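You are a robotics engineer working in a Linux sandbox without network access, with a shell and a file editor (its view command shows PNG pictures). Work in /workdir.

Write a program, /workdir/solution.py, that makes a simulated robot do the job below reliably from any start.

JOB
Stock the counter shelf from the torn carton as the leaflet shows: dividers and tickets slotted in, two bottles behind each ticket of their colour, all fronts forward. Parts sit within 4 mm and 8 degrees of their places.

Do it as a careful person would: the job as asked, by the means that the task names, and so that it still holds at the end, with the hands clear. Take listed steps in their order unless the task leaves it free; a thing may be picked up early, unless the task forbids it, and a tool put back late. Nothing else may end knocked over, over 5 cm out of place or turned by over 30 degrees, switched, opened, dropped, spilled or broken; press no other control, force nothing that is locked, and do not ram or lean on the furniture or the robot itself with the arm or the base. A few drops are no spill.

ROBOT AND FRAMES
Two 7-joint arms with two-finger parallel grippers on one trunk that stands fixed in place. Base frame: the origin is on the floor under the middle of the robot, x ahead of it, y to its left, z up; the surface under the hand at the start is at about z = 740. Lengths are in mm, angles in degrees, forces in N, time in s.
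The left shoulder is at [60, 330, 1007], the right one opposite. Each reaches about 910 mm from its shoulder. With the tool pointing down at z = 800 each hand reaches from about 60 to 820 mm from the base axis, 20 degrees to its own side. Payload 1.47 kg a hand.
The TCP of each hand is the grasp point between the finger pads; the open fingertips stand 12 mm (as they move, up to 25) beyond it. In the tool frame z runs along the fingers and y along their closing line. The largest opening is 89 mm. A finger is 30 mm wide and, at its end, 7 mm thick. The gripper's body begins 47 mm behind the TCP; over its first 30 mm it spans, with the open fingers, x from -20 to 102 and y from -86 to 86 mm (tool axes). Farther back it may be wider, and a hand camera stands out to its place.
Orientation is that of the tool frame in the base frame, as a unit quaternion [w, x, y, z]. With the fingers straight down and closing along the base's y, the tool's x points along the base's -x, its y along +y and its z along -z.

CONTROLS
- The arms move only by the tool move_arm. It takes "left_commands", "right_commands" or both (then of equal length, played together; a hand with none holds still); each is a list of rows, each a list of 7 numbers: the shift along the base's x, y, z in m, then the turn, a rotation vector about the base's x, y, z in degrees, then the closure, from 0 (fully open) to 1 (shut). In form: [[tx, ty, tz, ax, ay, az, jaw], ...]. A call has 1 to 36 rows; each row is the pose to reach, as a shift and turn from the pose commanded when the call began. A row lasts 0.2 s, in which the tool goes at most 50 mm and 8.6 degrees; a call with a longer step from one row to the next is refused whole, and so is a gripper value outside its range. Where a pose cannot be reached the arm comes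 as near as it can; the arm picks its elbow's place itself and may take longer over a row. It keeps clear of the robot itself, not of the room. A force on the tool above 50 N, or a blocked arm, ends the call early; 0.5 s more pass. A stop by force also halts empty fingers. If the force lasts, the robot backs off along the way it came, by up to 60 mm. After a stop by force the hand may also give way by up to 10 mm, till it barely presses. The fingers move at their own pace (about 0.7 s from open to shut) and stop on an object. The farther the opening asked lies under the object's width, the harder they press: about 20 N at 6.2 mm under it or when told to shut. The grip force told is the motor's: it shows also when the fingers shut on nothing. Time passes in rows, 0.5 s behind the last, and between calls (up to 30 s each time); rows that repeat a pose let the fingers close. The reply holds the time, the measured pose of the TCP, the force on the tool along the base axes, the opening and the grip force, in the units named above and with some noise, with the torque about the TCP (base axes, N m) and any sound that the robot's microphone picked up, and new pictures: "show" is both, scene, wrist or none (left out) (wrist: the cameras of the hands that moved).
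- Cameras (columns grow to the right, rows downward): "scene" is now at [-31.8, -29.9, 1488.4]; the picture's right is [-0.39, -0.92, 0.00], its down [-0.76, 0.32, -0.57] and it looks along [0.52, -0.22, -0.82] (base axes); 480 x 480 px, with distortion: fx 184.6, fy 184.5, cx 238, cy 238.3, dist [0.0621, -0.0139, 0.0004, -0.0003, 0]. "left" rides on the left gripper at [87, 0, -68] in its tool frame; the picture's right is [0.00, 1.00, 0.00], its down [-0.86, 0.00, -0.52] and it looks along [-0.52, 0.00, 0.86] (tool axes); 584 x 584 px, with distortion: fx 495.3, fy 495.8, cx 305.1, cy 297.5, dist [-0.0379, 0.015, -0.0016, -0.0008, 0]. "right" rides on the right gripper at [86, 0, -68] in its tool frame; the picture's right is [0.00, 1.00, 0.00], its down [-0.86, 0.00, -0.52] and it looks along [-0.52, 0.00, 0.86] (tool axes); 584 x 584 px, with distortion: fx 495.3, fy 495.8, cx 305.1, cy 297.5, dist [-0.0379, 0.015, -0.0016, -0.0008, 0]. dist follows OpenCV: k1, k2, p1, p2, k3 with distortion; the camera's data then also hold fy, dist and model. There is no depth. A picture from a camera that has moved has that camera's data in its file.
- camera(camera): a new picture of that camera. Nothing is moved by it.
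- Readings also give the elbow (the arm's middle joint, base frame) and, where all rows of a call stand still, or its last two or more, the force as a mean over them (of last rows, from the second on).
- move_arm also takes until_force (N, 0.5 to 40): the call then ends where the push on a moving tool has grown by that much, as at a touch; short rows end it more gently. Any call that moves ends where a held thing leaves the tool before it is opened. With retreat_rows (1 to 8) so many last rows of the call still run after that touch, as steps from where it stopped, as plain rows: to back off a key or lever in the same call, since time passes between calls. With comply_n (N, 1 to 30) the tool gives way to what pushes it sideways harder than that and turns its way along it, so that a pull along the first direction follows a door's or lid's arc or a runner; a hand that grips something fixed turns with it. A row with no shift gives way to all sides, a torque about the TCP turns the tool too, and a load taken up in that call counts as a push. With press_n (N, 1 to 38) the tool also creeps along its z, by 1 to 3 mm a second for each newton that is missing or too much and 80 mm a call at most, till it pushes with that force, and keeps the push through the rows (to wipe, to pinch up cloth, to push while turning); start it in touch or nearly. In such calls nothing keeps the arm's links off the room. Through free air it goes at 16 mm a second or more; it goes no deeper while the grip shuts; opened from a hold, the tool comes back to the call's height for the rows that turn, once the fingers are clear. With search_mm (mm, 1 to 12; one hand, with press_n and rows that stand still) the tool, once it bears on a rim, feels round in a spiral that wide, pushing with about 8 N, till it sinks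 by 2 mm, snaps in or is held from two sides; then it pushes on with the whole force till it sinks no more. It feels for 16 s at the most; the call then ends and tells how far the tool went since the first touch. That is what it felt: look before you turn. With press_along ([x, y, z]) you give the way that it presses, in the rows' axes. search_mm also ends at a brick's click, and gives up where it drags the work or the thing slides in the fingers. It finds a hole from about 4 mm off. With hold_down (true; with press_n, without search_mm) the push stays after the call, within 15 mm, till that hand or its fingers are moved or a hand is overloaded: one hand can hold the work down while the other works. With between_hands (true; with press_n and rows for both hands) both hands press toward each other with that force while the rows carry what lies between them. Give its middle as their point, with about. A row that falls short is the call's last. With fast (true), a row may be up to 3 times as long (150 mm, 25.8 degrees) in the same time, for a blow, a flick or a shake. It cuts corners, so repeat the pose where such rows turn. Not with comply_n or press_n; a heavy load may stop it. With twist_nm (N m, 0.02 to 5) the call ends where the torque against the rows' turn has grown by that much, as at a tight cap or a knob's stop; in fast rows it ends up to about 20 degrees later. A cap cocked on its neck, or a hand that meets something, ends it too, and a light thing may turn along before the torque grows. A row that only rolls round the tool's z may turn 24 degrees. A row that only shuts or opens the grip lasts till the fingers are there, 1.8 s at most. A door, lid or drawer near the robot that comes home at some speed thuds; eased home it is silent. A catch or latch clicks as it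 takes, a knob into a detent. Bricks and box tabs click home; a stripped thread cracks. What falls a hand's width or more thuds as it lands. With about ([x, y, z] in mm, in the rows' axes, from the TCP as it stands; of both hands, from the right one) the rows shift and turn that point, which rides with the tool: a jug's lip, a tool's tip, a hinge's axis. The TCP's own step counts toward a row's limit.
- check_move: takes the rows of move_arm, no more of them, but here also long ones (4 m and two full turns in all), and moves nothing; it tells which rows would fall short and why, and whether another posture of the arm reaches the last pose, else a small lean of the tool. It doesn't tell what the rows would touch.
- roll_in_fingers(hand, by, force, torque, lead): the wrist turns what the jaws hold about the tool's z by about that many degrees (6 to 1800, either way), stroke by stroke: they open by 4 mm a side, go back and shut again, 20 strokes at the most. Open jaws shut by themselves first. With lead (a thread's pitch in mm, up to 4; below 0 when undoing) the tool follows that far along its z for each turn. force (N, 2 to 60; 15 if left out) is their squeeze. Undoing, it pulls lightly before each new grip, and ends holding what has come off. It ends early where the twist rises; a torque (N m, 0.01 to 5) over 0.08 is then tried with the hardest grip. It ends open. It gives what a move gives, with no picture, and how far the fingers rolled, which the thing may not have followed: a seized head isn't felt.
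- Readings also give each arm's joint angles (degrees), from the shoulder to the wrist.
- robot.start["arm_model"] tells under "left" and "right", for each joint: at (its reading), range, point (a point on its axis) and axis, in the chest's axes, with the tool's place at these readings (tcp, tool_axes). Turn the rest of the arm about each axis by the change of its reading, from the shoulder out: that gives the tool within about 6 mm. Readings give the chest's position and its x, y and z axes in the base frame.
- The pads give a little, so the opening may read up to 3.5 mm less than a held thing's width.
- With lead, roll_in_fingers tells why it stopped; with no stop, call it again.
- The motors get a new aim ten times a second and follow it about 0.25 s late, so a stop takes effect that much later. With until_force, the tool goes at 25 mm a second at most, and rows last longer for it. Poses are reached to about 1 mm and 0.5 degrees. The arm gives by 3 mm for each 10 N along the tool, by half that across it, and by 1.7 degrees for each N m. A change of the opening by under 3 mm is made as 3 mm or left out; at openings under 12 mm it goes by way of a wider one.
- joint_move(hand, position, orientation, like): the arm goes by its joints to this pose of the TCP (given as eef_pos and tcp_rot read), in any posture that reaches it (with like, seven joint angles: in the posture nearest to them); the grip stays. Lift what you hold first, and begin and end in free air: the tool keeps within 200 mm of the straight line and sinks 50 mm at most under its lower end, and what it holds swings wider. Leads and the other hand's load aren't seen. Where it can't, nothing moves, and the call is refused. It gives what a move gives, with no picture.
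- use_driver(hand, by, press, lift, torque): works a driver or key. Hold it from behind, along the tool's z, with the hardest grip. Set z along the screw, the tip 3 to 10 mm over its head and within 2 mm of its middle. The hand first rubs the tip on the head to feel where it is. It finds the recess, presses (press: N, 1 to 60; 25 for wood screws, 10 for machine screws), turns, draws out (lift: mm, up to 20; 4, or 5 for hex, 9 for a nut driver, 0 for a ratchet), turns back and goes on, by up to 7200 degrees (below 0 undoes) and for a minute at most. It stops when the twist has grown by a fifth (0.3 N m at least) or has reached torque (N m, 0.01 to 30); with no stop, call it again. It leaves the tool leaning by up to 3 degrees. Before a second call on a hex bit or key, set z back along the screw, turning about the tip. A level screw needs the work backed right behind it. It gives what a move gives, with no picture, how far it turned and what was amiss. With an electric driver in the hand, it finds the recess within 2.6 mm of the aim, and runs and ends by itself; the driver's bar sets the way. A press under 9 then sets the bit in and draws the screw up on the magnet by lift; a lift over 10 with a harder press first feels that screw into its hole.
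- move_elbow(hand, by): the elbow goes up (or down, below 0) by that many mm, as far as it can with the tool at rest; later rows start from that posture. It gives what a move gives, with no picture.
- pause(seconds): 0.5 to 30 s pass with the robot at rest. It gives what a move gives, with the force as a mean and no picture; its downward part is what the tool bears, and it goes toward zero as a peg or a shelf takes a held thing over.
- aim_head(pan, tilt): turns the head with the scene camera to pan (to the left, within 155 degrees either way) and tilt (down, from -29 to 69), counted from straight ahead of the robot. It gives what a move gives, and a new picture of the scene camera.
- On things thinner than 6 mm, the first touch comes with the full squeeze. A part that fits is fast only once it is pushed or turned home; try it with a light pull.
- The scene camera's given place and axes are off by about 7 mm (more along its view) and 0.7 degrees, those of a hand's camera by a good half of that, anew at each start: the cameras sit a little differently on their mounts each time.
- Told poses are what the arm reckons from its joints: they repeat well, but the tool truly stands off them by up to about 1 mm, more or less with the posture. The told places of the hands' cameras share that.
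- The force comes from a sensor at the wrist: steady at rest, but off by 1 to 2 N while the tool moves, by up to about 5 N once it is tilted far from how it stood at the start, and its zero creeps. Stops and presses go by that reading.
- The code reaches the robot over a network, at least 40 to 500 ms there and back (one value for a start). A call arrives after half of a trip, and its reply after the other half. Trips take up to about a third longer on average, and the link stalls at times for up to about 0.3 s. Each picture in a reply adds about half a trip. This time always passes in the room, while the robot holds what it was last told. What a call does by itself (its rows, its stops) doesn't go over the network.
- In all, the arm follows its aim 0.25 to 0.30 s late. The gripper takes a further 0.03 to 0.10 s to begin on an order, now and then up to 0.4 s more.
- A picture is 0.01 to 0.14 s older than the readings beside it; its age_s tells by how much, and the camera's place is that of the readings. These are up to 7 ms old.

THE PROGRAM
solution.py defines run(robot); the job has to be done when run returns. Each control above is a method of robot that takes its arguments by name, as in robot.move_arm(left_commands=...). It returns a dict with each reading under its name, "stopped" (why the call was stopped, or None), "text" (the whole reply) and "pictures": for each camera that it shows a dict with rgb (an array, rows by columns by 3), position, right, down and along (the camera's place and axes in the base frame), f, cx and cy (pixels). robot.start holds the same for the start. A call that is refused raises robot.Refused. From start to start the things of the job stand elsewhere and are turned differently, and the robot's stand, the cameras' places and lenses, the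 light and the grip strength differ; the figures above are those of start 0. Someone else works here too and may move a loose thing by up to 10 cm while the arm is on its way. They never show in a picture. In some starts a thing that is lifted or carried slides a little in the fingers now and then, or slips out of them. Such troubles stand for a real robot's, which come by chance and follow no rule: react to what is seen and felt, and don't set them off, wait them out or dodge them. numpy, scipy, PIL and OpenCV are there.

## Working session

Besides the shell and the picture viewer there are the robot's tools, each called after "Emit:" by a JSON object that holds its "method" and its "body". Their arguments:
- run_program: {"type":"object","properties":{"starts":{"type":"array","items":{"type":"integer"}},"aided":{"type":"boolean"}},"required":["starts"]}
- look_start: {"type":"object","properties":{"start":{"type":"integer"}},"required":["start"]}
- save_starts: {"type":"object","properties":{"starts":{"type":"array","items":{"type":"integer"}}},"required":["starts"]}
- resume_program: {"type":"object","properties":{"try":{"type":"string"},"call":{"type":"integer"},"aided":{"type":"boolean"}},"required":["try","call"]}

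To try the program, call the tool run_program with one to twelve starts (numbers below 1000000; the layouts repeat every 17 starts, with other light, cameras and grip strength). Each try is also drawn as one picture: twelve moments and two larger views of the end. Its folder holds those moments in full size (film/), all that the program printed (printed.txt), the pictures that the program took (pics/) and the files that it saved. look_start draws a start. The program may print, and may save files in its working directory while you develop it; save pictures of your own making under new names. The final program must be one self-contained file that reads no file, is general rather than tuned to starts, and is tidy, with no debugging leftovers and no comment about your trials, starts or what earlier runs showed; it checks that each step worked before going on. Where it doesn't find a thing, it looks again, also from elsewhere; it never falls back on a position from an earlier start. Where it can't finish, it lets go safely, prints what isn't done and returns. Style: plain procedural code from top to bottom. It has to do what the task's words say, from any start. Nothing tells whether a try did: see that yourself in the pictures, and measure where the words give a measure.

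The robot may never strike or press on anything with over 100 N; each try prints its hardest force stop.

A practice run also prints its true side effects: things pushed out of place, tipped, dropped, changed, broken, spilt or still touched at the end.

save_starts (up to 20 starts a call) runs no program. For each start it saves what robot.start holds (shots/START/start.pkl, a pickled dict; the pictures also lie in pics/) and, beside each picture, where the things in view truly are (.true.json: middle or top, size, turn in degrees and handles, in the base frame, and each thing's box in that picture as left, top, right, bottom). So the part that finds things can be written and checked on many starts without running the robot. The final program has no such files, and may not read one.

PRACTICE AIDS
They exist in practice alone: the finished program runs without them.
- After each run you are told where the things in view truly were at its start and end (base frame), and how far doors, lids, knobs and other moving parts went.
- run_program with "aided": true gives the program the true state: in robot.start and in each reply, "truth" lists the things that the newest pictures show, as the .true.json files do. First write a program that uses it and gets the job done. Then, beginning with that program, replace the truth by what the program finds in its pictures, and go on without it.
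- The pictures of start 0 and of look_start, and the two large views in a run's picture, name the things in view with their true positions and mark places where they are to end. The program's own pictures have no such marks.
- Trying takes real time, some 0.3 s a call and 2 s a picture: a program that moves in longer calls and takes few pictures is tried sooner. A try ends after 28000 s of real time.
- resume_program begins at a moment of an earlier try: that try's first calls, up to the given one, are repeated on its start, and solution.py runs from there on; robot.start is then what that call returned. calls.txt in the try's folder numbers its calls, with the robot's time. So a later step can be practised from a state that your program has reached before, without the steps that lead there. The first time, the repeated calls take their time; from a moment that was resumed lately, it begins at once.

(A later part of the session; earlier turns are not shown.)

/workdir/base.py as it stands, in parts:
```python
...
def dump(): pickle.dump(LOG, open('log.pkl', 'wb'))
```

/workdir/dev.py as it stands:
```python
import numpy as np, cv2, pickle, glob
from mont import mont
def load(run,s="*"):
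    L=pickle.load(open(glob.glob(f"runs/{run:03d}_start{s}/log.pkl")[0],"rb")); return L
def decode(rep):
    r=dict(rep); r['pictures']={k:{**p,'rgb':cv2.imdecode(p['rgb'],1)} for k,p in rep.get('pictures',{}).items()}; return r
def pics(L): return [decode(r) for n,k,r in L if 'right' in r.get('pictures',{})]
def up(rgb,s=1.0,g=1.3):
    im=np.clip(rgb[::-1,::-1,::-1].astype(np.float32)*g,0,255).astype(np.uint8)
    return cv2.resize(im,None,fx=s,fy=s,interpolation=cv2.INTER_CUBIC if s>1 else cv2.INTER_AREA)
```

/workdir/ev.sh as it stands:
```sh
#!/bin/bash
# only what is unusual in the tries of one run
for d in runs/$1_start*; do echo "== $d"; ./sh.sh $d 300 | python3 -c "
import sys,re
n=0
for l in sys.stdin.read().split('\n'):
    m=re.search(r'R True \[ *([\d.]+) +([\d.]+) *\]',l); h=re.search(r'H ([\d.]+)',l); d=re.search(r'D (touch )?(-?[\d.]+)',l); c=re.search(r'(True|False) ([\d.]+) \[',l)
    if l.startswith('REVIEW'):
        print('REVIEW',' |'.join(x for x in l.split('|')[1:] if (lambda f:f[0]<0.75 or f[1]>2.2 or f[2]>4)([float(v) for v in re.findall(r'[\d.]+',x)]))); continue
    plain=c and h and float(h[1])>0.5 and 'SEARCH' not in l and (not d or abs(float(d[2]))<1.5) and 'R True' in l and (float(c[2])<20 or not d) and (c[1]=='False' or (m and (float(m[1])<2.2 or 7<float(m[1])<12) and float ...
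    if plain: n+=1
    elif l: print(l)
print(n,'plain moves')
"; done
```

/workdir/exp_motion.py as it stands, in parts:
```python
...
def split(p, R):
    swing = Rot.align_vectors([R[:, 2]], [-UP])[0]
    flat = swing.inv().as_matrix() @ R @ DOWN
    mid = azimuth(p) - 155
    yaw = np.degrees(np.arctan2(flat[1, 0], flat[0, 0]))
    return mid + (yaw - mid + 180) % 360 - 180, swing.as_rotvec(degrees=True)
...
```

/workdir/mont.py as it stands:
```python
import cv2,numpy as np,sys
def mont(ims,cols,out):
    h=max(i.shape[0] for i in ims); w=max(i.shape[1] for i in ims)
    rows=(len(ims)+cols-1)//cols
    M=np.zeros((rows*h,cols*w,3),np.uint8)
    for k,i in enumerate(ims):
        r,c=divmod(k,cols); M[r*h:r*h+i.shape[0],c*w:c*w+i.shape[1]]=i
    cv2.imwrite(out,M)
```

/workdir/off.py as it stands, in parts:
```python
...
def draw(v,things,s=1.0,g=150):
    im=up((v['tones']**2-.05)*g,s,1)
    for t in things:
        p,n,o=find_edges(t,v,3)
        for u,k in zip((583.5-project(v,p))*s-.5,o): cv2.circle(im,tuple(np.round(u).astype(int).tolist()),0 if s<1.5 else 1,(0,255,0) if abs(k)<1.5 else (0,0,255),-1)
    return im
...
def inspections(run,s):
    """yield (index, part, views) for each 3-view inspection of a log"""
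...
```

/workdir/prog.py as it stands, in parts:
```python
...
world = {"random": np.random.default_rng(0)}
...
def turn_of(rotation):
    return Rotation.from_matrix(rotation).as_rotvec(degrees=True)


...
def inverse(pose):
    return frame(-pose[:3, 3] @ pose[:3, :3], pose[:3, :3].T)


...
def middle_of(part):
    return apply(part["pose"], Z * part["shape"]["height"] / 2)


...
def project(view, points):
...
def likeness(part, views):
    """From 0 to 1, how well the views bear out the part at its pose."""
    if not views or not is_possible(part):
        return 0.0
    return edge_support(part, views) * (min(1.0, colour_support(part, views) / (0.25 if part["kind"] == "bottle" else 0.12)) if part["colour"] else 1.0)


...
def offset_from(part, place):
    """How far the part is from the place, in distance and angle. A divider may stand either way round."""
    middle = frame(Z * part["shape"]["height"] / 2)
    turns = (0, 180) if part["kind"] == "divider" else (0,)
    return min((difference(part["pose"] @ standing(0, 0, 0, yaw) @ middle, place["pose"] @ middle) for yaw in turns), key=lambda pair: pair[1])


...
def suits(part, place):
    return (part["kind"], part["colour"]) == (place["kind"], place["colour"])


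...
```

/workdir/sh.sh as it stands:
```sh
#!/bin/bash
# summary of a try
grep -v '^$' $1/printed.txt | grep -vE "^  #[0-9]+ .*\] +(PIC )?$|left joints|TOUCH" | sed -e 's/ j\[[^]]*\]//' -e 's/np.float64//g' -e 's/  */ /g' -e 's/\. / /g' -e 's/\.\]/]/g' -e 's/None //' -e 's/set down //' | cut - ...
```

Emit:
{"method": "run_program", "body": {"starts": [100,101,102,103,104,105]}}

```text
start 100: the program ran to its end; ended at 1588 s after 518 calls; force stops 0; side effects: none; picture: runs/023_start100/film.png
truly, at the start (base frame, mm): shelf divider middle [585.0, 150.0, 777.0], turned -90.0 degrees; shelf divider middle [585.0, 108.0, 777.0], turned -90.0 degrees; shelf divider middle [585.0, 66.0, 777.0], turned -90.0 degrees; shelf ticket middle [560.0, -22.0, 769.0], turned -90.0 degrees; travel shampoo middle [290.0, -434.0, 807.0], turned -89.0 degrees; travel shampoo middle [770.0, -612.0, 807.0], turned 88.0 degrees; shelf ticket middle [660.0, -22.0, 769.0], turned -90.0 degrees; travel shampoo middle [523.0, -577.0, 812.0], turned 142.0 degrees; travel shampoo middle [621.0, -669.0, 812.0], turned -175.0 degrees; shelf ticket middle [510.0, -22.0, 769.0], turned -90.0 degrees; travel shampoo middle [421.0, -715.0, 807.0], turned 150.0 degrees; travel shampoo middle [412.0, -473.0, 807.0], turned -166.0 degrees; shelf ticket middle [610.0, -22.0, 769.0], turned -90.0 degrees; travel shampoo middle [703.0, -363.0, 807.0], turned -117.0 degrees; travel shampoo middle [671.0, -495.0, 812.0], turned -82.0 degrees
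truly, at the end (base frame, mm): shelf divider middle [565.0, -320.0, 799.0], turned -90.0 degrees; shelf divider middle [565.0, -250.0, 799.0], turned -90.0 degrees; shelf divider middle [566.0, -180.0, 799.0], turned -90.0 degrees; shelf ticket middle [489.0, -145.0, 781.0], turned -90.0 degrees; travel shampoo middle [587.0, -144.0, 837.0], turned -91.0 degrees; travel shampoo middle [543.0, -145.0, 837.0], turned -89.0 degrees; shelf ticket middle [489.0, -214.0, 781.0], turned -90.0 degrees; travel shampoo middle [587.0, -215.0, 837.0], turned -90.0 degrees; travel shampoo middle [543.0, -215.0, 837.0], turned -88.0 degrees; shelf ticket middle [489.0, -285.0, 781.0], turned -90.0 degrees; travel shampoo middle [543.0, -285.0, 837.0], turned -90.0 degrees; travel shampoo middle [587.0, -285.0, 837.0], turned -90.0 degrees; shelf ticket middle [489.0, -354.0, 781.0], turned -90.0 degrees; travel shampoo middle [587.0, -354.0, 837.0], turned -91.0 degrees; travel shampoo middle [543.0, -355.0, 837.0], turned -91.0 degrees; torn carton middle [601.0, -574.0, 782.0], turned -90.0 degrees

start 101: the program ran to its end; ended at 1922 s after 610 calls; force stops 0; side effects: none; picture: runs/023_start101/film.png
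truly, at the start (base frame, mm): shelf divider middle [585.0, 100.0, 777.0], turned -90.0 degrees; shelf divider middle [585.0, 58.0, 777.0], turned -90.0 degrees; shelf divider middle [585.0, 16.0, 777.0], turned -90.0 degrees; shelf ticket middle [560.0, -72.0, 769.0], turned -90.0 degrees; travel shampoo middle [704.0, -366.0, 807.0], turned -131.0 degrees; travel shampoo middle [807.0, -537.0, 807.0], turned 40.0 degrees; shelf ticket middle [660.0, -72.0, 769.0], turned -90.0 degrees; travel shampoo middle [508.0, -828.0, 807.0], turned 178.0 degrees; travel shampoo middle [699.0, -444.0, 807.0], turned 12.0 degrees; shelf ticket middle [510.0, -72.0, 769.0], turned -90.0 degrees; travel shampoo middle [584.0, -599.0, 812.0], turned -102.0 degrees; travel shampoo middle [685.0, -664.0, 812.0], turned -100.0 degrees; shelf ticket middle [610.0, -72.0, 769.0], turned -90.0 degrees; travel shampoo middle [432.0, -330.0, 807.0], turned -67.0 degrees; travel shampoo middle [418.0, -817.0, 807.0], turned -92.0 degrees
truly, at the end (base frame, mm): shelf divider middle [565.0, -370.0, 799.0], turned -90.0 degrees; shelf divider middle [565.0, -300.0, 799.0], turned -90.0 degrees; shelf divider middle [565.0, -230.0, 799.0], turned -90.0 degrees; shelf ticket middle [489.0, -194.0, 781.0], turned -90.0 degrees; travel shampoo middle [589.0, -196.0, 837.0], turned -90.0 degrees; travel shampoo middle [542.0, -196.0, 837.0], turned -88.0 degrees; shelf ticket middle [489.0, -265.0, 781.0], turned -90.0 degrees; travel shampoo middle [543.0, -265.0, 837.0], turned -90.0 degrees; travel shampoo middle [589.0, -265.0, 837.0], turned -90.0 degrees; shelf ticket middle [489.0, -335.0, 781.0], turned -90.0 degrees; travel shampoo middle [588.0, -336.0, 837.0], turned -90.0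 degrees; travel shampoo middle [543.0, -335.0, 837.0], turned -90.0 degrees; shelf ticket middle [490.0, -405.0, 781.0], turned -90.0 degrees; travel shampoo middle [589.0, -405.0, 837.0], turned -89.0 degrees; travel shampoo middle [543.0, -404.0, 837.0], turned -90.0 degrees; torn carton middle [601.0, -624.0, 782.0], turned -90.0 degrees

start 102: the program ran to its end; ended at 1673 s after 535 calls; force stops 0; side effects: none; picture: runs/023_start102/film.png
truly, at the start (base frame, mm): shelf divider middle [635.0, 100.0, 777.0], turned -90.0 degrees; shelf divider middle [635.0, 58.0, 777.0], turned -90.0 degrees; shelf divider middle [635.0, 16.0, 777.0], turned -90.0 degrees; shelf ticket middle [610.0, -72.0, 769.0], turned -90.0 degrees; travel shampoo middle [506.0, -285.0, 807.0], turned 62.0 degrees; travel shampoo middle [727.0, -694.0, 812.0], turned 70.0 degrees; shelf ticket middle [710.0, -72.0, 769.0], turned -90.0 degrees; travel shampoo middle [474.0, -391.0, 807.0], turned -68.0 degrees; shelf ticket middle [560.0, -72.0, 769.0], turned -90.0 degrees; travel shampoo middle [425.0, -643.0, 807.0], turned -69.0 degrees; travel shampoo middle [731.0, -535.0, 812.0], turned -154.0 degrees; shelf ticket middle [660.0, -72.0, 769.0], turned -90.0 degrees; travel shampoo middle [749.0, -258.0, 807.0], turned -73.0 degrees; travel shampoo middle [451.0, -485.0, 807.0], turned -135.0 degrees
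truly, at the end (base frame, mm): shelf divider middle [615.0, -369.0, 799.0], turned -90.0 degrees; shelf divider middle [616.0, -300.0, 799.0], turned -90.0 degrees; shelf divider middle [615.0, -229.0, 799.0], turned -90.0 degrees; shelf ticket middle [541.0, -195.0, 782.0], turned -90.0 degrees; travel shampoo middle [639.0, -194.0, 837.0], turned -95.0 degrees; travel shampoo middle [593.0, -195.0, 837.0], turned -89.0 degrees; shelf ticket middle [539.0, -264.0, 781.0], turned -90.0 degrees; travel shampoo middle [593.0, -265.0, 837.0], turned -93.0 degrees; travel shampoo middle [639.0, -263.0, 837.0], turned -88.0 degrees; shelf ticket middle [539.0, -334.0, 781.0], turned -91.0 degrees; travel shampoo middle [593.0, -335.0, 837.0], turned -90.0 degrees; travel shampoo middle [639.0, -335.0, 837.0], turned -90.0 degrees; shelf ticket middle [539.0, -404.0, 781.0], turned -90.0 degrees; travel shampoo middle [638.0, -404.0, 837.0], turned -91.0 degrees; travel shampoo middle [593.0, -406.0, 837.0], turned -89.0 degrees; torn carton middle [651.0, -624.0, 782.0], turned -90.0 degrees

start 103: the program ran to its end; ended at 1963 s after 573 calls; force stops 0; side effects: none; picture: runs/023_start103/film.png
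truly, at the start (base frame, mm): shelf divider middle [585.0, 150.0, 777.0], turned -90.0 degrees; shelf divider middle [585.0, 108.0, 777.0], turned -90.0 degrees; shelf divider middle [585.0, 66.0, 777.0], turned -90.0 degrees; shelf ticket middle [560.0, -22.0, 769.0], turned -90.0 degrees; travel shampoo middle [709.0, -374.0, 807.0], turned 167.0 degrees; travel shampoo middle [574.0, -609.0, 812.0], turned 27.0 degrees; shelf ticket middle [660.0, -22.0, 769.0], turned -90.0 degrees; travel shampoo middle [503.0, -425.0, 808.0], turned 31.0 degrees; travel shampoo middle [377.0, -513.0, 807.0], turned 56.0 degrees; shelf ticket middle [510.0, -22.0, 769.0], turned -90.0 degrees; travel shampoo middle [834.0, -491.0, 807.0], turned -31.0 degrees; travel shampoo middle [658.0, -642.0, 812.0], turned 106.0 degrees; shelf ticket middle [610.0, -22.0, 769.0], turned -90.0 degrees; travel shampoo middle [696.0, -294.0, 807.0], turned -118.0 degrees; travel shampoo middle [680.0, -213.0, 807.0], turned -85.0 degrees
truly, at the end (base frame, mm): shelf divider middle [566.0, -320.0, 799.0], turned -90.0 degrees; shelf divider middle [565.0, -250.0, 799.0], turned -90.0 degrees; shelf divider middle [565.0, -179.0, 799.0], turned -90.0 degrees; shelf ticket middle [489.0, -144.0, 781.0], turned -90.0 degrees; travel shampoo middle [588.0, -145.0, 837.0], turned -90.0 degrees; travel shampoo middle [543.0, -145.0, 837.0], turned -88.0 degrees; shelf ticket middle [489.0, -214.0, 781.0], turned -90.0 degrees; travel shampoo middle [543.0, -215.0, 837.0], turned -89.0 degrees; travel shampoo middle [589.0, -215.0, 837.0], turned -90.0 degrees; shelf ticket middle [490.0, -284.0, 781.0], turned -90.0 degrees; travel shampoo middle [588.0, -285.0, 837.0], turned -91.0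 degrees; travel shampoo middle [543.0, -284.0, 837.0], turned -90.0 degrees; shelf ticket middle [491.0, -355.0, 781.0], turned -90.0 degrees; travel shampoo middle [589.0, -356.0, 837.0], turned -89.0 degrees; travel shampoo middle [380.0, -541.0, 807.0], turned -1.0 degrees; torn carton middle [594.0, -577.0, 782.0], turned -91.0 degrees

start 104: the program ran to its end; ended at 1464 s after 491 calls; force stops 0; side effects: none; picture: runs/023_start104/film.png
truly, at the start (base frame, mm): shelf divider middle [635.0, 100.0, 777.0], turned -90.0 degrees; shelf divider middle [635.0, 58.0, 777.0], turned -90.0 degrees; shelf divider middle [635.0, 16.0, 777.0], turned -90.0 degrees; shelf ticket middle [610.0, -72.0, 769.0], turned -90.0 degrees; travel shampoo middle [791.0, -373.0, 807.0], turned 86.0 degrees; travel shampoo middle [581.0, -646.0, 812.0], turned 8.0 degrees; shelf ticket middle [710.0, -72.0, 769.0], turned -90.0 degrees; travel shampoo middle [715.0, -584.0, 812.0], turned 56.0 degrees; travel shampoo middle [459.0, -543.0, 807.0], turned -95.0 degrees; shelf ticket middle [560.0, -72.0, 769.0], turned -90.0 degrees; travel shampoo middle [441.0, -684.0, 807.0], turned -109.0 degrees; travel shampoo middle [575.0, -801.0, 807.0], turned -151.0 degrees; shelf ticket middle [660.0, -72.0, 769.0], turned -90.0 degrees; travel shampoo middle [581.0, -539.0, 812.0], turned 36.0 degrees; travel shampoo middle [807.0, -600.0, 807.0], turned -94.0 degrees
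truly, at the end (base frame, mm): shelf divider middle [616.0, -370.0, 799.0], turned -90.0 degrees; shelf divider middle [616.0, -300.0, 799.0], turned -90.0 degrees; shelf divider middle [616.0, -230.0, 799.0], turned -90.0 degrees; shelf ticket middle [539.0, -195.0, 781.0], turned -90.0 degrees; travel shampoo middle [638.0, -196.0, 837.0], turned -89.0 degrees; travel shampoo middle [593.0, -196.0, 837.0], turned -89.0 degrees; shelf ticket middle [539.0, -265.0, 781.0], turned -90.0 degrees; travel shampoo middle [639.0, -265.0, 837.0], turned -90.0 degrees; travel shampoo middle [593.0, -265.0, 837.0], turned -91.0 degrees; shelf ticket middle [539.0, -335.0, 781.0], turned -90.0 degrees; travel shampoo middle [638.0, -335.0, 837.0], turned -90.0 degrees; travel shampoo middle [593.0, -334.0, 837.0], turned -90.0 degrees; shelf ticket middle [539.0, -405.0, 781.0], turned -90.0 degrees; travel shampoo middle [639.0, -405.0, 837.0], turned -90.0 degrees; travel shampoo middle [594.0, -405.0, 837.0], turned -90.0 degrees; torn carton middle [651.0, -624.0, 782.0], turned -90.0 degrees

start 105: the program ran to its end; ended at 1344 s after 440 calls; force stops 0; side effects: none; picture: runs/023_start105/film.png
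truly, at the start (base frame, mm): shelf divider middle [585.0, 150.0, 777.0], turned -90.0 degrees; shelf divider middle [585.0, 108.0, 777.0], turned -90.0 degrees; shelf divider middle [585.0, 66.0, 777.0], turned -90.0 degrees; shelf ticket middle [560.0, -22.0, 769.0], turned -90.0 degrees; travel shampoo middle [558.0, -586.0, 812.0], turned -175.0 degrees; travel shampoo middle [574.0, -661.0, 812.0], turned -46.0 degrees; shelf ticket middle [660.0, -22.0, 769.0], turned -90.0 degrees; travel shampoo middle [735.0, -220.0, 807.0], turned -45.0 degrees; shelf ticket middle [510.0, -22.0, 769.0], turned -90.0 degrees; travel shampoo middle [383.0, -657.0, 807.0], turned 174.0 degrees; travel shampoo middle [705.0, -398.0, 807.0], turned -82.0 degrees; shelf ticket middle [610.0, -22.0, 769.0], turned -90.0 degrees; travel shampoo middle [676.0, -647.0, 812.0], turned 79.0 degrees; travel shampoo middle [415.0, -547.0, 807.0], turned 176.0 degrees
truly, at the end (base frame, mm): shelf divider middle [565.0, -320.0, 799.0], turned -90.0 degrees; shelf divider middle [565.0, -250.0, 799.0], turned -90.0 degrees; shelf divider middle [566.0, -180.0, 799.0], turned -90.0 degrees; shelf ticket middle [489.0, -145.0, 781.0], turned -90.0 degrees; travel shampoo middle [586.0, -145.0, 837.0], turned -90.0 degrees; travel shampoo middle [543.0, -145.0, 837.0], turned -91.0 degrees; shelf ticket middle [489.0, -214.0, 781.0], turned -90.0 degrees; travel shampoo middle [542.0, -215.0, 837.0], turned -89.0 degrees; travel shampoo middle [588.0, -216.0, 837.0], turned -90.0 degrees; shelf ticket middle [489.0, -285.0, 781.0], turned -90.0 degrees; travel shampoo middle [543.0, -285.0, 837.0], turned -90.0 degrees; travel shampoo middle [588.0, -285.0, 837.0], turned -90.0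 degrees; shelf ticket middle [489.0, -355.0, 781.0], turned -90.0 degrees; travel shampoo middle [542.0, -354.0, 837.0], turned -91.0 degrees; travel shampoo middle [586.0, -355.0, 837.0], turned -90.0 degrees; torn carton middle [601.0, -574.0, 782.0], turned -90.0 degrees
```

```bash
cd /workdir; ls runs/023_start103; ./ev.sh 023 | cut -c1-330
```

```text
calls.txt
film
film.png
log.pkl
pics
printed.txt
solution.py
== runs/023_start100
ticket black True 0.0 [ 0 -0 46] lean 0 0 24 24 [ 488 -356 760] | H 0.85 | D -0.5 | R True [ 2.1 16 ]
ticket black True 18.8 [ 0 0 53] lean 16 0 18 24 [ 488 -356 760] | H 0.74 | R True [2 5.4]
bottle pink False 33.5 [ 6 0 106] lean 30 30 62 62 [ 400 -600 740] | H 0.8 | D touch 2.3 | R True [477 84.3]
bottle pink True 20.4 [ 0 0 108] lean 0 0 51 38 [ 531 -146 770] | H 0.8 | D touch 0.5 | R True [11.8 0 ]
bottle blue True 18.8 [ 0 0 108] lean 0 0 51 38 [ 530 -286 770] | H 0.7
 #394 t1244.5 move_ [340.6, -545.5, 1022.5] w0.0 F[0.1, -0.4, 0.6] ['stopped in row 12 (right hand): the held thing left the tool; the commanded pose is now the measured one'] | R lost
STOCK [('bottle', 'blue', ([354.0, -601.0, 808.0], 0))]
bottle blue True 18.8 [ 0 0 108] lean 0 0 51 38 [ 530 -286 770] | H 0.73 | D touch 0.1 | R True [12.9 0 ]
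RECHECK ticket black 0.92 2.1 4.2
CPU 86
17 plain moves
== runs/023_start101
ticket blue True 0.0 [ 0 0 46] lean 2 0 24 24 [ 490 -335 760] | H 0.87 | D touch 0.7 | R True [2.4 5.1]
ticket black True 0.0 [ 0 0 46] lean 0 0 24 24 [ 490 -405 760] | H 0.73 | D touch 0.8 | R True [2.1 8.1]
bottle pink False 22.5 [-7 0 97] lean 35 35 51 51 [ 400 -680 740] | H 0.4 | R missed True [433.2 128.8]
bottle pink False 22.5 [-7 0 97] lean 35 35 51 51 [ 400 -680 740] | H 0.3 | D touch 0.1 | R True [506.6 89.9]
bottle yellow True 17.8 [ 0 0 108] lean 0 0 45 40 [ 532 -265 770] | H 0.67
 #390 t1281.3 move_ [441.8, -379.1, 1022.1] w0.0 F[0.9, -0.2, 0.2] ['heard: thud', 'stopped in row 24 (right hand): the held thing left the tool; the commanded pose is now the measured one'] | R lost
STOCK [('bottle', 'yellow', ([393.0, -409.0, 807.0], 0))]
bottle blue True 25.9 [ -3 0 114] lean 15 15 50 37 [ 532 -335 770] | H 0.56 | D touch 0.2 | R True [11.4 0 ]
bottle black True 17.0 [ 0 0 108] lean 0 0 51 40 [ 532 -405 770] | H 0.68
 #516 t1664.8 move_ [417.8, -817.3, 1016.7] w0.0 F[0.4, -0.1, 0.9] ['stopped in row 5 (right hand): the held thing left the tool; the commanded pose is now the measured one'] | R lost
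STOCK [('bottle', 'black', ([418.0, -820.0, 807.0], 0))]
bottle black True 29.0 [ 0 0 135] lean 0 0 47 34 [ 543 -405 770] | H 0.44 | R missed True [11.9 0 ]
bottle black True 29.0 [ 0 0 135] lean 0 0 47 34 [ 543 -405 770] | H 0.48 | R True [0.2 0 ]
CPU 116
18 plain moves
== runs/023_start102
ticket pink True 0.0 [ 0 -0 46] lean 0 0 24 24 [ 540 -194 760] | H 0.87 | D touch 1.8 | R True [1.4 3.8]
bottle pink True 0.6 [ 0 0 100] lean 0 0 51 51 [ 638 -195 770] | H 0.79 | D touch 4.2 | R True [0.9 0 ]
bottle black True 0.3 [-1 0 99] lean 5 5 51 51 [ 638 -405 770] | H 0.47 | D touch -0.2 | R True [0.4 0 ]
bottle pink False 32.9 [ 0 3 98] lean 15 15 67 67 [ 440 -760 740] | H 0.5
 #321 t1019.8 move_ [724.2, -691.7, 990.9] w0.0 F[-0.8, 0.5, -0.1] ['stopped in row 5 (right hand): the held thing left the tool; the commanded pose is now the measured one'] | R lost
RECHECK bottle yellow 0.85 0.7 6.6
STOCK [('bottle', 'pink', ([731.0, -692.0, 814.0], 0))]
bottle pink False 33.0 [ 0 3 98] lean 15 15 67 67 [ 440 -760 740] | H 0.5 | D touch 0.0 | R True [585.6 88.7]
bottle yellow False 55.3 [10 0 95] lean 50 50 62 62 [ 440 -760 740] | H 0.67 | D touch 0.6 | R True [518.4 75.8]
CPU 101
18 plain moves
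== runs/023_start103
divider True 0.3 [-1 0 43] lean 5 5 24 24 [ 566 -319 770] | H 0.44 | R missed True [4.705e+02 2.000e-01]
divider True 0.3 [-1 0 43] lean 5 5 24 24 [ 566 -319 770] | H 0.47 | D touch -0.5 | R True [0.4 0.6]
ticket yellow True 0.0 [ 0 0 46] lean 0 0 24 24 [ 490 -214 760] | H 0.78 | D 0.5 | R True [1.5 4.6]
ticket black True 0.0 [ 0 0 46] lean 1 0 24 24 [ 490 -354 760] | H 0.87 | D touch 0.4 | R True [3.3 2 ]
ticket black True 20.0 [ 0 0 56] lean 2 0 24 24 [ 490 -354 760] | H 0.57 | R True [3.3 1.8]
ticket black True 20.0 [ 0 0 56] lean 2 0 24 24 [ 490 -354 760] | H 0.55 | R True [0.7 4.1]
bottle pink True 20.4 [ 0 0 108] lean 0 0 51 38 [ 532 -144 770] | H 0.68 | D touch -0.3 | R True [11.4 0 ]
bottle yellow True 15.5 [ 0 0 108] lean 0 0 51 40 [ 532 -214 770] | H 0.5 | D touch 0.3 | R True [10.4 0 ]
bottle blue True 29.0 [ 0 0 150] lean 0 0 45 39 [ 543 -284 770] | H 0.47 | R True [0.1 0 ]
RECHECK ticket black 0.86 1.3 7.2
bottle black False 32.3 [ 0 0 135] lean 0 0 34 47 [ 380 -540 740] | H 0.62 | D touch -0.3 | R True 
ticket black True 33.6 [12 0 56] lean 9 0 13 24 [ 490 -354 760] | H 0.59 | MISS -15.9 13.6 | R missed True [8.7 1 ]
NOPLAN ticket black [ 489 -358 774] 526
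NOPLAN ticket black [ 490 -357 774] 532
NOPLAN ticket black [ 490 -358 774] 538
NOPLAN ticket black [ 490 -358 774] 544
NOPLAN ticket black [ 491 -358 774] 550
NOPLAN ticket black [ 491 -358 774] 556
NOPLAN ticket black [ 490 -358 774] 562
NOPLAN ticket black [ 491 -358 774] 568
NOPLAN ticket black [ 491 -358 774] 574
Not done: black ticket is not in its place.
Not done: black bottle is not in its place.
CPU 714
15 plain moves
== runs/023_start104
ticket yellow True 4.4 [ 1 -0 48] lean 5 5 24 24 [ 541 -265 760] | H 0.87 | D touch 2.2
 #145 t425.1 move_ [535.4, -266.6, 810.7] w5.5 F[10.8, -1.9, 3.3] ['the right tool went since the first touch: [-5.3, -0.6, -1.7]'] | SEARCH short -3.8 | R True [2.5 7.8]
ticket black True 0.0 [ 0 -0 46] lean 0 0 24 24 [ 541 -405 760] | H 0.78 | D -0.4 | R True [1.1 5.9]
ticket black True 20.2 [ 0 -0 56] lean 6 0 24 24 [ 541 -405 760] | H 0.53 | R True [1.3 5.6]
bottle pink False 33.0 [ 0 2 98] lean 10 10 67 67 [ 400 -160 740] | H 0.53 | D touch 1.2 | R True [242.6 93 ]
bottle pink True 19.5 [ 0 0 108] lean 0 0 51 38 [ 583 -195 770] | H 0.5 | D touch -0.1 | R True [9.8 0 ]
bottle yellow True 14.8 [ 0 0 108] lean 0 0 51 40 [ 583 -265 770] | H 0.47 | D touch 0.1 | R True [10.5 0 ]
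bottle blue True 22.1 [ 2 0 122] lean 10 10 50 44 [ 583 -335 770] | H 0.58 | D touch 0.5 | R True [11.7 0 ]
bottle black False 39.1 [ 0 -4 96] lean 25 25 73 73 [ 460 -600 740] | H 0.66 | D touch -0.4 | R True [239 90]
CPU 87
16 plain moves
== runs/023_start105
divider True 0.3 [-1 0 43] lean 5 5 24 24 [ 565 -321 770] | H 0.4 | R missed True [470.6 0.7]
divider True 0.3 [-1 0 43] lean 5 5 24 24 [ 565 -321 770] | H 0.45 | D touch 12.5
 #108 t327.6 move_ [563.6, -319.4, 810.7] w4.0 F[1.7, -0.3, 5.7] ['the right tool went since the first touch: [0.0, 1.5, -1.4]'] | SEARCH short -2.0 | R True [0.4 0.6]
bottle pink True 20.4 [ 0 0 108] lean 0 0 51 38 [ 531 -146 770] | H 0.8 | D touch 0.2 | R True [10.7 0 ]
bottle yellow False 40.0 [ 0 -5 97] lean 25 25 66 66 [ 400 -560 740] | H 0.59 | D touch 0.8 | R True [375 90]
bottle blue True 18.8 [ 0 0 108] lean 0 0 51 38 [ 531 -286 770] | H 0.7 | D touch 0.8 | R True [12.1 0 ]
bottle black True 23.1 [ 1 0 115] lean 5 5 50 37 [ 531 -356 770] | H 0.74 | D touch -0.2 | R True [12.3 0 ]
bottle black True 33.0 [ 0 0 150] lean 0 0 45 34 [ 542 -356 770] | H 0.45 | R True [0.6 0 ]
CPU 73
14 plain moves
```

View /workdir/runs/023_start103/film.png

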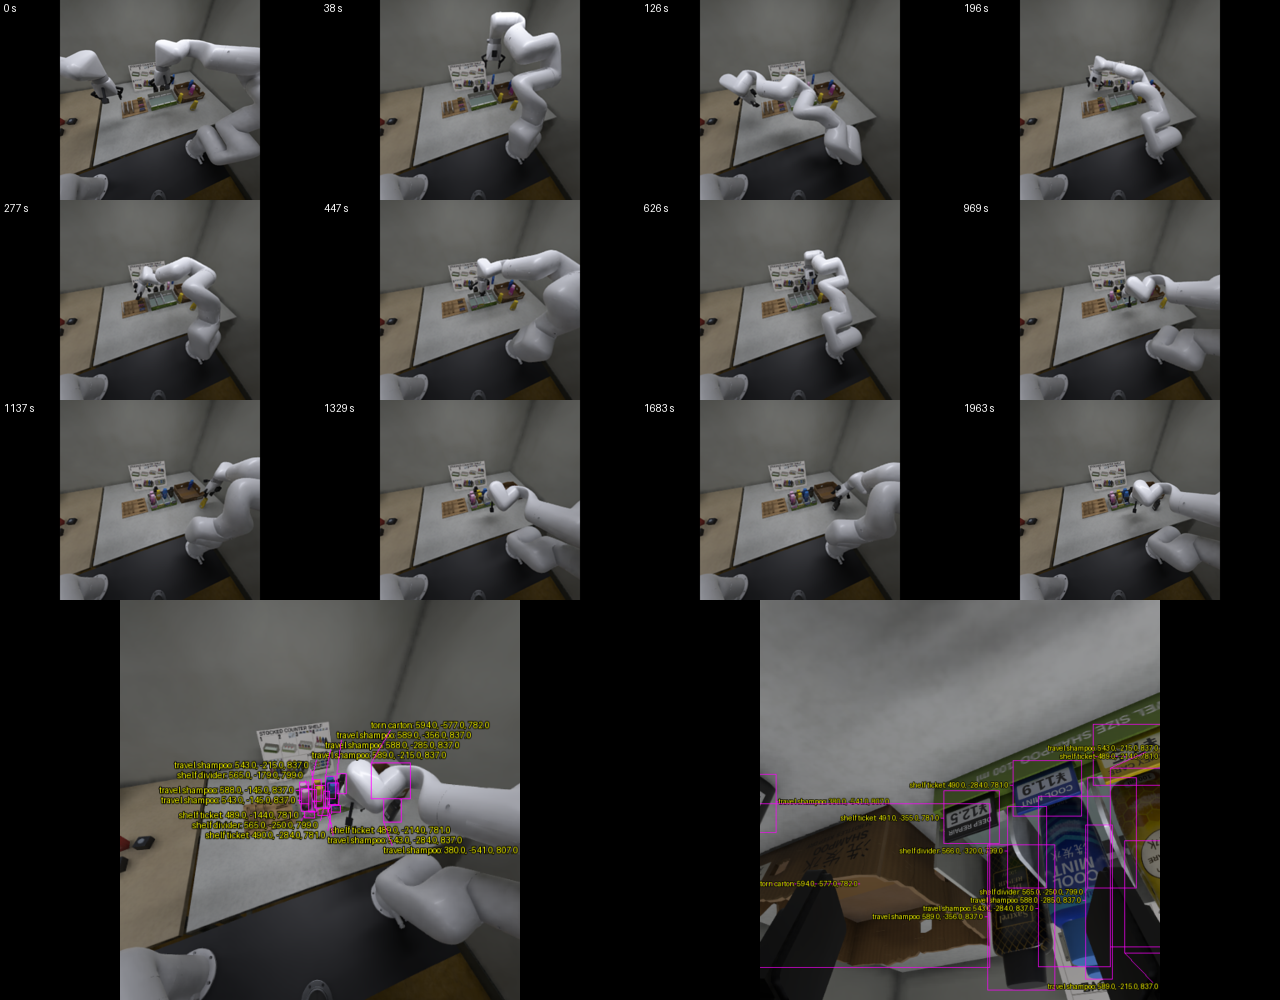

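```bash
cd /workdir && cat off.py; grep -v '^$' runs/023_start103/printed.txt | grep -n -A22 "RECHECK ticket black" | cut -c1-130 | head -60
```

```text
from dev import *
import importlib, prog, time
from prog import *
def views_of(L,idx=None):
    world.update(mount=np.eye(4),casts=[],things=[]); V=[]
    for i,(n,k,r) in enumerate(L):
        if 'right_eef_pos' in r: world['reply']=r
        if 'right' in r.get('pictures',{}) and (idx is None or i in idx):
            r=decode(r); v=view_from(r['pictures']['right']); v['i']=i; v['truth']=r.get('truth',[]); V.append(v)
    return V
def truth_of(L): return list({tuple(t['centre']):t for n,k,r in L for t in r.get('truth',[])}.values())
def fixtures_true(T):
    d=max([t['centre'] for t in T if 'divider' in t['name']],key=lambda c:c[1]); rack=np.array([d[0],d[1]-100,740.]); return rack+[-20,-300,0],rack
def xyz(P): return np.round(np.r_[P[:3,3],bearing(P[:3,0])],1).tolist()
PAL=np.zeros((256,3),np.uint8); PAL[1:10]=[(0,0,0),(255,0,255),(255,255,0),(0,0,255),(0,200,0),(0,255,255),(110,60,0),(255,160,60),(200,200,200)]; PAL[0]=(120,120,120); PAL[255]=(90,0,0)
def draw(v,things,s=1.0,g=150):
    im=up((v['tones']**2-.05)*g,s,1)
    for t in things:
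        p,n,o=find_edges(t,v,3)
        for u,k in zip((583.5-project(v,p))*s-.5,o): cv2.circle(im,tuple(np.round(u).astype(int).tolist()),0 if s<1.5 else 1,(0,255,0) if abs(k)<1.5 else (0,0,255),-1)
    return im
def setup(V,survey,close):
    for k in MARKS: world[k]=new_thing(k,locate(k,survey)[1])
    world['things']=[world[k] for k in MARKS]
    plates=[new_thing(k,p) for k in ('ticket','divider') for p in socket_poses(k)]; world['things']+=plates
    for st in (((4,14),(4,8)),((3,4),(3,0),(2,0),(2,0))):
        fit([world['shelf'],world['rack']],close,st,calibrate=True)
        for p,q in zip(plates,socket_poses('ticket')+socket_poses('divider')): p['pose']=q
def restore(run,s):
    """world as after calibration; returns L, views, survey views"""
    L=load(run,s); V=views_of(L)
    world.update({k:new_thing(k,None) for k in MARKS})
    world['things']=[world[k] for k in MARKS]+[new_thing(k,None) for k in ['divider']*3+['ticket']*4]+[new_thing('bottle',None,c) for c in LANES for _ in range(2)]
    for k in MARKS: world[k]['pose']=locate(k,V[:15])[1]
    for st in (((4,14),(4,8)),((3,4),(3,0),(2,0),(2,0)),()):
        for p,q in zip(parts('divider')+parts('ticket'),socket_poses('divider')+socket_poses('ticket')): p['pose']=q
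        fit([world['shelf'],world['rack']],V[15:22],st,calibrate=True)
    read_tickets(V[15:22])
    return L,V
def crop(v,p,r=70,s=1.0,cue=False,g=150):
    u=np.round(583-project(v,np.array(p,float))).astype(int)
    im=PAL[v['cues']][::-1,::-1,::-1] if cue else up((v['tones']**2-.05)*g,1,1)
    im=cv2.copyMakeBorder(np.ascontiguousarray(im),*[400]*4,cv2.BORDER_CONSTANT)
    u=np.clip(u+400,r,1384-r); return cv2.resize(im[u[1]-r:u[1]+r,u[0]-r:u[0]+r],None,fx=s,fy=s,interpolation=cv2.INTER_CUBIC)
def state_at(L,i):
    T,m,c=L[i][2]['state']; world['things']=[dict(new_thing(k,p,col),faced=f) for k,col,p,f in T]
    for t in world['things'][:4]: world[t['kind']]=t
    world.update(mount=m,commanded=c); world['reply']=[r for n,k,r in L[:i+1] if 'right_eef_pos' in r][-1]
    if world['shelf']['pose'] is not None: world['places']=shelf_places()
def surveyed(run,s):
    L=load(run,s); idx=[i for i,(n,k,r) in enumerate(L) if n=='camera'][:22]; V=views_of(L,idx); state_at(L,idx[-1]+2); return L,V
def inspections(run,s):
    """yield (index, part, views) for each 3-view inspection of a log"""
    L=load(run,s); idx=[i for i,(n,k,r) in enumerate(L) if n=='camera']; views_of(L,idx[:22:3]); casts=world['casts']; a=22
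    def view(i):
        world['reply']=[r for n,k,r in L[max(0,i-3):i] if 'right_eef_pos' in r][-1]; world['casts']=casts; r=decode(L[i][2]); v=view_from(r['pictures']['right']); v['truth']=r.get('truth',[]); v['i']=i; return v
    def target(i):
        p=L[i][2]['pictures']['right']; return np.array(p['position'])+300*np.array(p['along'])
    while a+2<len(idx):
        t=np.array([target(i) for i in idx[a:a+3]])
        if np.ptp(t,axis=0).max()>6: a+=1; continue
        V=[view(i) for i in idx[a:a+3]]; j=[j for j in range(idx[a+2]+1,len(L)) if 'state' in L[j][2] and L[j][0]!='joint_move'][:1]; a+=3
        if not j: break
        state_at(L,j[0]); P=[p for p in parts('bottle','ticket','divider') if p['pose'] is not None and np.linalg.norm(middle_of(p)-t[0])<15]
        if P: yield V[0]['i'],P[0],V
406:RECHECK ticket black 0.86 1.3 7.2
407-  #485 t1455.9 move_ [382.8, -463.0, 911.2] w88.8 F[1.1, -0.3, 1.9] j[-26, -22, -12, 152, 32, 50, 77]  
408-  #487 t1461.5 move_ [514.6, -377.7, 979.3] w88.8 F[0.8, -0.5, 1.2] j[-10, -9, 7, 127, -8, 54, 46]  
409-  #489 t1469.5 move_ [380.8, -290.1, 936.2] w88.8 F[1.2, -0.3, 0.7] j[18, -39, -4, 160, -21, 47, -122]  
410-PLAN bottle black False 32.3 [  0.   0. 135.] lean 0 0 34 47 [ 380. -540.  740.]
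411-  #491 t1508.0 move_ [538.8, -352.5, 982.9] w33.6 F[0.8, -0.5, 2.2] j[-5, 1, 2, 113, 0, 66, 80]  
412-  #492 t1509.5 move_ [543.7, -353.4, 984.4] w33.6 F[1.2, -0.4, 2.2] j[-5, 2, 2, 111, 0, 66, 87]  
413-HOVER 0.62
414-  #494 t1515.0 move_ [544.0, -353.7, 904.5] w33.6 F[1.1, -0.2, 2.1] j[-5, 7, 2, 119, 0, 54, 87]  
415-  #495 t1516.5 move_ [544.0, -353.7, 904.6] w26.8 F[1.1, -0.3, 2.3] j[-5, 7, 2, 119, 0, 54, 87]  
416-  #496 t1522.8 move_ [379.9, -539.7, 906.6] w26.8 F[0.9, -0.5, 0.6] j[6, -15, -38, 140, -12, 53, -24]  
417-  #497 t1526.5 move_ [380.2, -540.2, 874.7] w26.8 F[1.3, -0.7, 2.1] j[6, -11, -39, 143, -10, 46, -26]  ['stopped in row 15 (ri
418-DOWN touch -0.3
419-  #498 t1528.2 move_ [380.2, -540.2, 874.7] w46.8 F[1.0, -0.6, 2.0] j[6, -11, -39, 143, -10, 46, -26]  
420-  #499 t1529.8 move_ [379.9, -539.3, 965.1] w46.8 F[1.1, -0.3, 1.6] j[5, -20, -34, 134, -13, 64, -22]  
421-  #500 t1535.3 move_ [380.2, -386.0, 940.0] w88.8 F[1.0, -0.5, 0.6] j[26, -26, -16, 147, -38, 69, -60]  
422-  #502 t1542.4 move_ [380.3, -667.6, 964.7] w88.8 F[1.3, -0.4, 2.7] j[-12, 16, -46, 102, 21, 85, 27]  
423-  #504 t1544.6 joint [380.6, -667.8, 964.7] w88.8 F[1.4, -0.3, 2.2] j[-56, 12, 4, 102, 11, 82, 35]  
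424-  #505 t1548.3 move_ [246.8, -616.6, 940.1] w88.8 F[0.8, -0.3, 1.7] j[-66, -19, -7, 143, 28, 66, 63]  
425-RESULT set down True 
426-  #507 t1551.7 move_ [384.8, -462.6, 910.8] w88.8 F[1.3, -0.2, 1.8] j[-50, -22, 13, 151, 42, 55, 71]  
427-  #509 t1556.7 move_ [622.3, -430.6, 914.8] w88.8 F[1.1, -0.5, 2.5] j[-24, 52, 23, 50, -7, 105, 23]  
428-  #511 t1564.0 move_ [382.3, -290.7, 936.1] w88.8 F[1.0, 0.0, 1.0] j[-4, -40, 18, 160, -1, 44, -138]  
```

```bash
cd /workdir && cat dev.py | head -40; cat > t28.py <<'E'
from off import *
import sys
run,s=sys.argv[1].split(':'); col=sys.argv[2]; rows=[]
for i,p,V in inspections(run,int(s)):
    if p['kind']!='ticket' or p['colour']!=col: continue
    pl=[q for q in world['places'] if suits(p,q)][0]
    if offset_from(p,pl)[0]>30: continue
    loc=inverse(world['shelf']['pose'])@p['pose']
    print(i,np.round(offset_from(p,pl),1),np.round(loc[:3,3],1),np.round(turn_of(p['pose'][:3,:3]@pl['pose'][:3,:3].T),1),round(likeness(p,V),2))
    row=[]
    for v in V:
        im=draw(v,[p],2.0,170); u=np.round((583.5-project(v,middle_of(p)))*2).astype(int).clip(130,1168-130)
        row.append(im[u[1]-130:u[1]+130,u[0]-130:u[0]+130])
    rows.append(np.hstack(row))
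rows=rows[:8]
if len(rows)%2: rows.append(rows[0]*0)
cv2.imwrite('v/a.png',np.vstack([np.hstack(rows[k:k+2]) for k in range(0,len(rows),2)]))
E
python3 t28.py 023:103 black
```

```text
import numpy as np, cv2, pickle, glob
from mont import mont
def load(run,s="*"):
    L=pickle.load(open(glob.glob(f"runs/{run:03d}_start{s}/log.pkl")[0],"rb")); return L
def decode(rep):
    r=dict(rep); r['pictures']={k:{**p,'rgb':cv2.imdecode(p['rgb'],1)} for k,p in rep.get('pictures',{}).items()}; return r
def pics(L): return [decode(r) for n,k,r in L if 'right' in r.get('pictures',{})]
def up(rgb,s=1.0,g=1.3):
    im=np.clip(rgb[::-1,::-1,::-1].astype(np.float32)*g,0,255).astype(np.uint8)
    return cv2.resize(im,None,fx=s,fy=s,interpolation=cv2.INTER_CUBIC if s>1 else cv2.INTER_AREA)Traceback (most recent call last):
  File "/workdir/t28.py", line 4, in <module>
    for i,p,V in inspections(run,int(s)):
                 ~~~~~~~~~~~^^^^^^^^^^^^
  File "/workdir/off.py", line 54, in inspections
    L=load(run,s); idx=[i for i,(n,k,r) in enumerate(L) if n=='camera']; views_of(L,idx[:22:3]); casts=world['casts']; a=22
  File "/workdir/dev.py", line 4, in load
    L=pickle.load(open(glob.glob(f"runs/{run:03d}_start{s}/log.pkl")[0],"rb")); return L
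                                        ^^^^^^^^^
ValueError: Unknown format code 'd' for object of type 'str'
```

```bash
cd /workdir && sed -i 's/inspections(run,int(s))/inspections(int(run),int(s))/' t28.py && python3 t28.py 023:103 black
```

```text
209 [3.3 2. ] [ -72.3 -104.8   17.8] [-0.2 -1.9 -0.6] 0.85
223 [3.3 1.8] [ -72.5 -105.2   17.6] [ 0.1 -1.8 -0. ] 0.83
237 [0.7 4.1] [ -73.6 -105.2   19.3] [-0.3 -4.1 -0.1] 0.77
486 [4.  4.1] [ -71.  -105.4   17.4] [-0.4 -4.1 -0.1] 0.83
508 [5.6 9.4] [ -74.9 -105.5   15.2] [-1.6 -9.2 -0.7] 0.81
520 [8.7 1. ] [ -76.2 -108.3   11.8] [-0.2 -0.9  0.4] 0.79
527 [8.4 3.8] [ -74.5 -107.9   11.9] [-0.4 -3.7  0.8] 0.82
533 [8.7 3.8] [ -74.4 -108.6   11.9] [-0.6 -3.7  0.8] 0.81
539 [8.7 4.1] [ -74.2 -109.    12. ] [-0.6 -4.   1. ] 0.8
545 [8.6 5.1] [ -73.5 -108.7   12. ] [-0.8 -4.9  1.2] 0.83
551 [8.5 5.2] [ -73.5 -108.5   12. ] [-0.7 -5.   1.1] 0.81
557 [8.6 4.2] [ -74.2 -108.6   11.9] [-0.7 -4.   1.1] 0.81
563 [8.4 5.3] [ -73.5 -108.4   12.1] [-0.8 -5.1  1.1] 0.83
```

View /workdir/v/a.png

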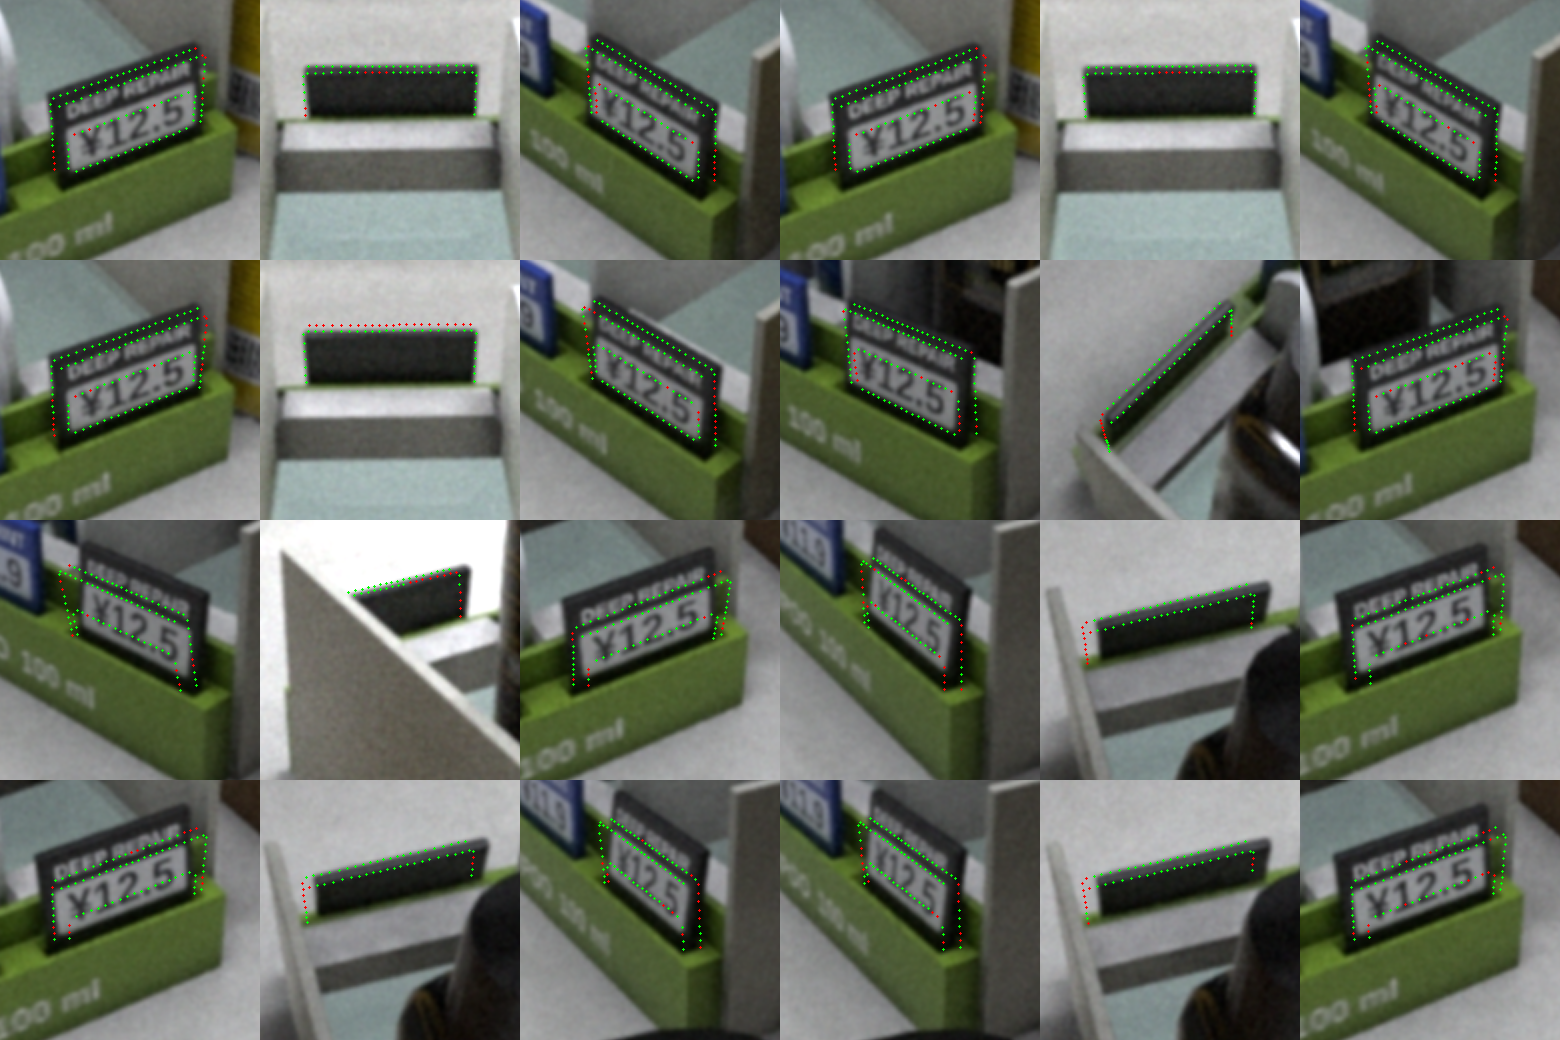

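```bash
cd /workdir && ls -d runs/0{11,12,13,14,15,16,17,18,19,20,21,23}_* | tr '\n' ' '; du -sh runs; df -h . | tail -1; cat > mktick.py <<'E'
from off import *
import sys,pickle,glob,os
out=[]
for d in sys.argv[2:]:
    run,s=int(d.split(':')[0]),int(d.split(':')[1])
    for i,p,V in inspections(run,s):
        if p['kind']==sys.argv[1]:
            W=[]
            for v in V:
                u=np.round(project(v,middle_of(p))).astype(int); w=dict(v); w['tones']=v['tones'].astype(np.float16); W.append(w)
            T=[t for v in V for t in v['truth'] if sys.argv[1] in t['name']]
            T=min(T,key=lambda t:np.linalg.norm(middle_of(p)-t['centre'])) if T else None
            out.append(dict(name=f'{d}#{i}',views=W,things=[(t['kind'],t['colour'],t['pose'],t['faced']) for t in world['things']],mount=world['mount'],k=[t is p for t in world['things']].index(True),truth=T))
    pickle.dump(out,open(f'/tmp/{sys.argv[1]}_{run}_{s}.pkl','wb')); print(d,len(out),flush=True); out=[]
E
(python3 mktick.py ticket 23:100 23:101 23:102 23:103 23:104 23:105 & python3 mktick.py ticket 17:0 17:4 17:7 17:9 21:1 21:5 21:10 18:1 18:10; wait) 2>&1 | tail -20
```

```text
runs/011_start0 runs/011_start11 runs/011_start15 runs/011_start16 runs/011_start4 runs/011_start9 runs/012_start7 runs/013_start7 runs/013_start9 runs/014_start7 runs/015_start9 runs/016_start0 runs/016_start4 runs/016_start7 runs/016_start9 runs/017_start0 runs/017_start4 runs/017_start7 runs/017_start9 runs/018_start1 runs/018_start10 runs/018_start5 runs/019_start1 runs/020_start10 runs/020_start5 runs/021_start1 runs/021_start10 runs/021_start5 runs/023_start100 runs/023_start101 runs/023_start102 runs/023_start103 runs/023_start104 runs/023_start105 5.7G	runs
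/dev/vda        252G  7.3G   74G   9% /
23:100 10
17:0 12
23:101 11
17:4 10
17:7 2
23:102 10
17:9 8
23:103 21
21:1 13
23:104 11
21:5 11
23:105 8
21:10 17
18:1 0
18:10 0
```

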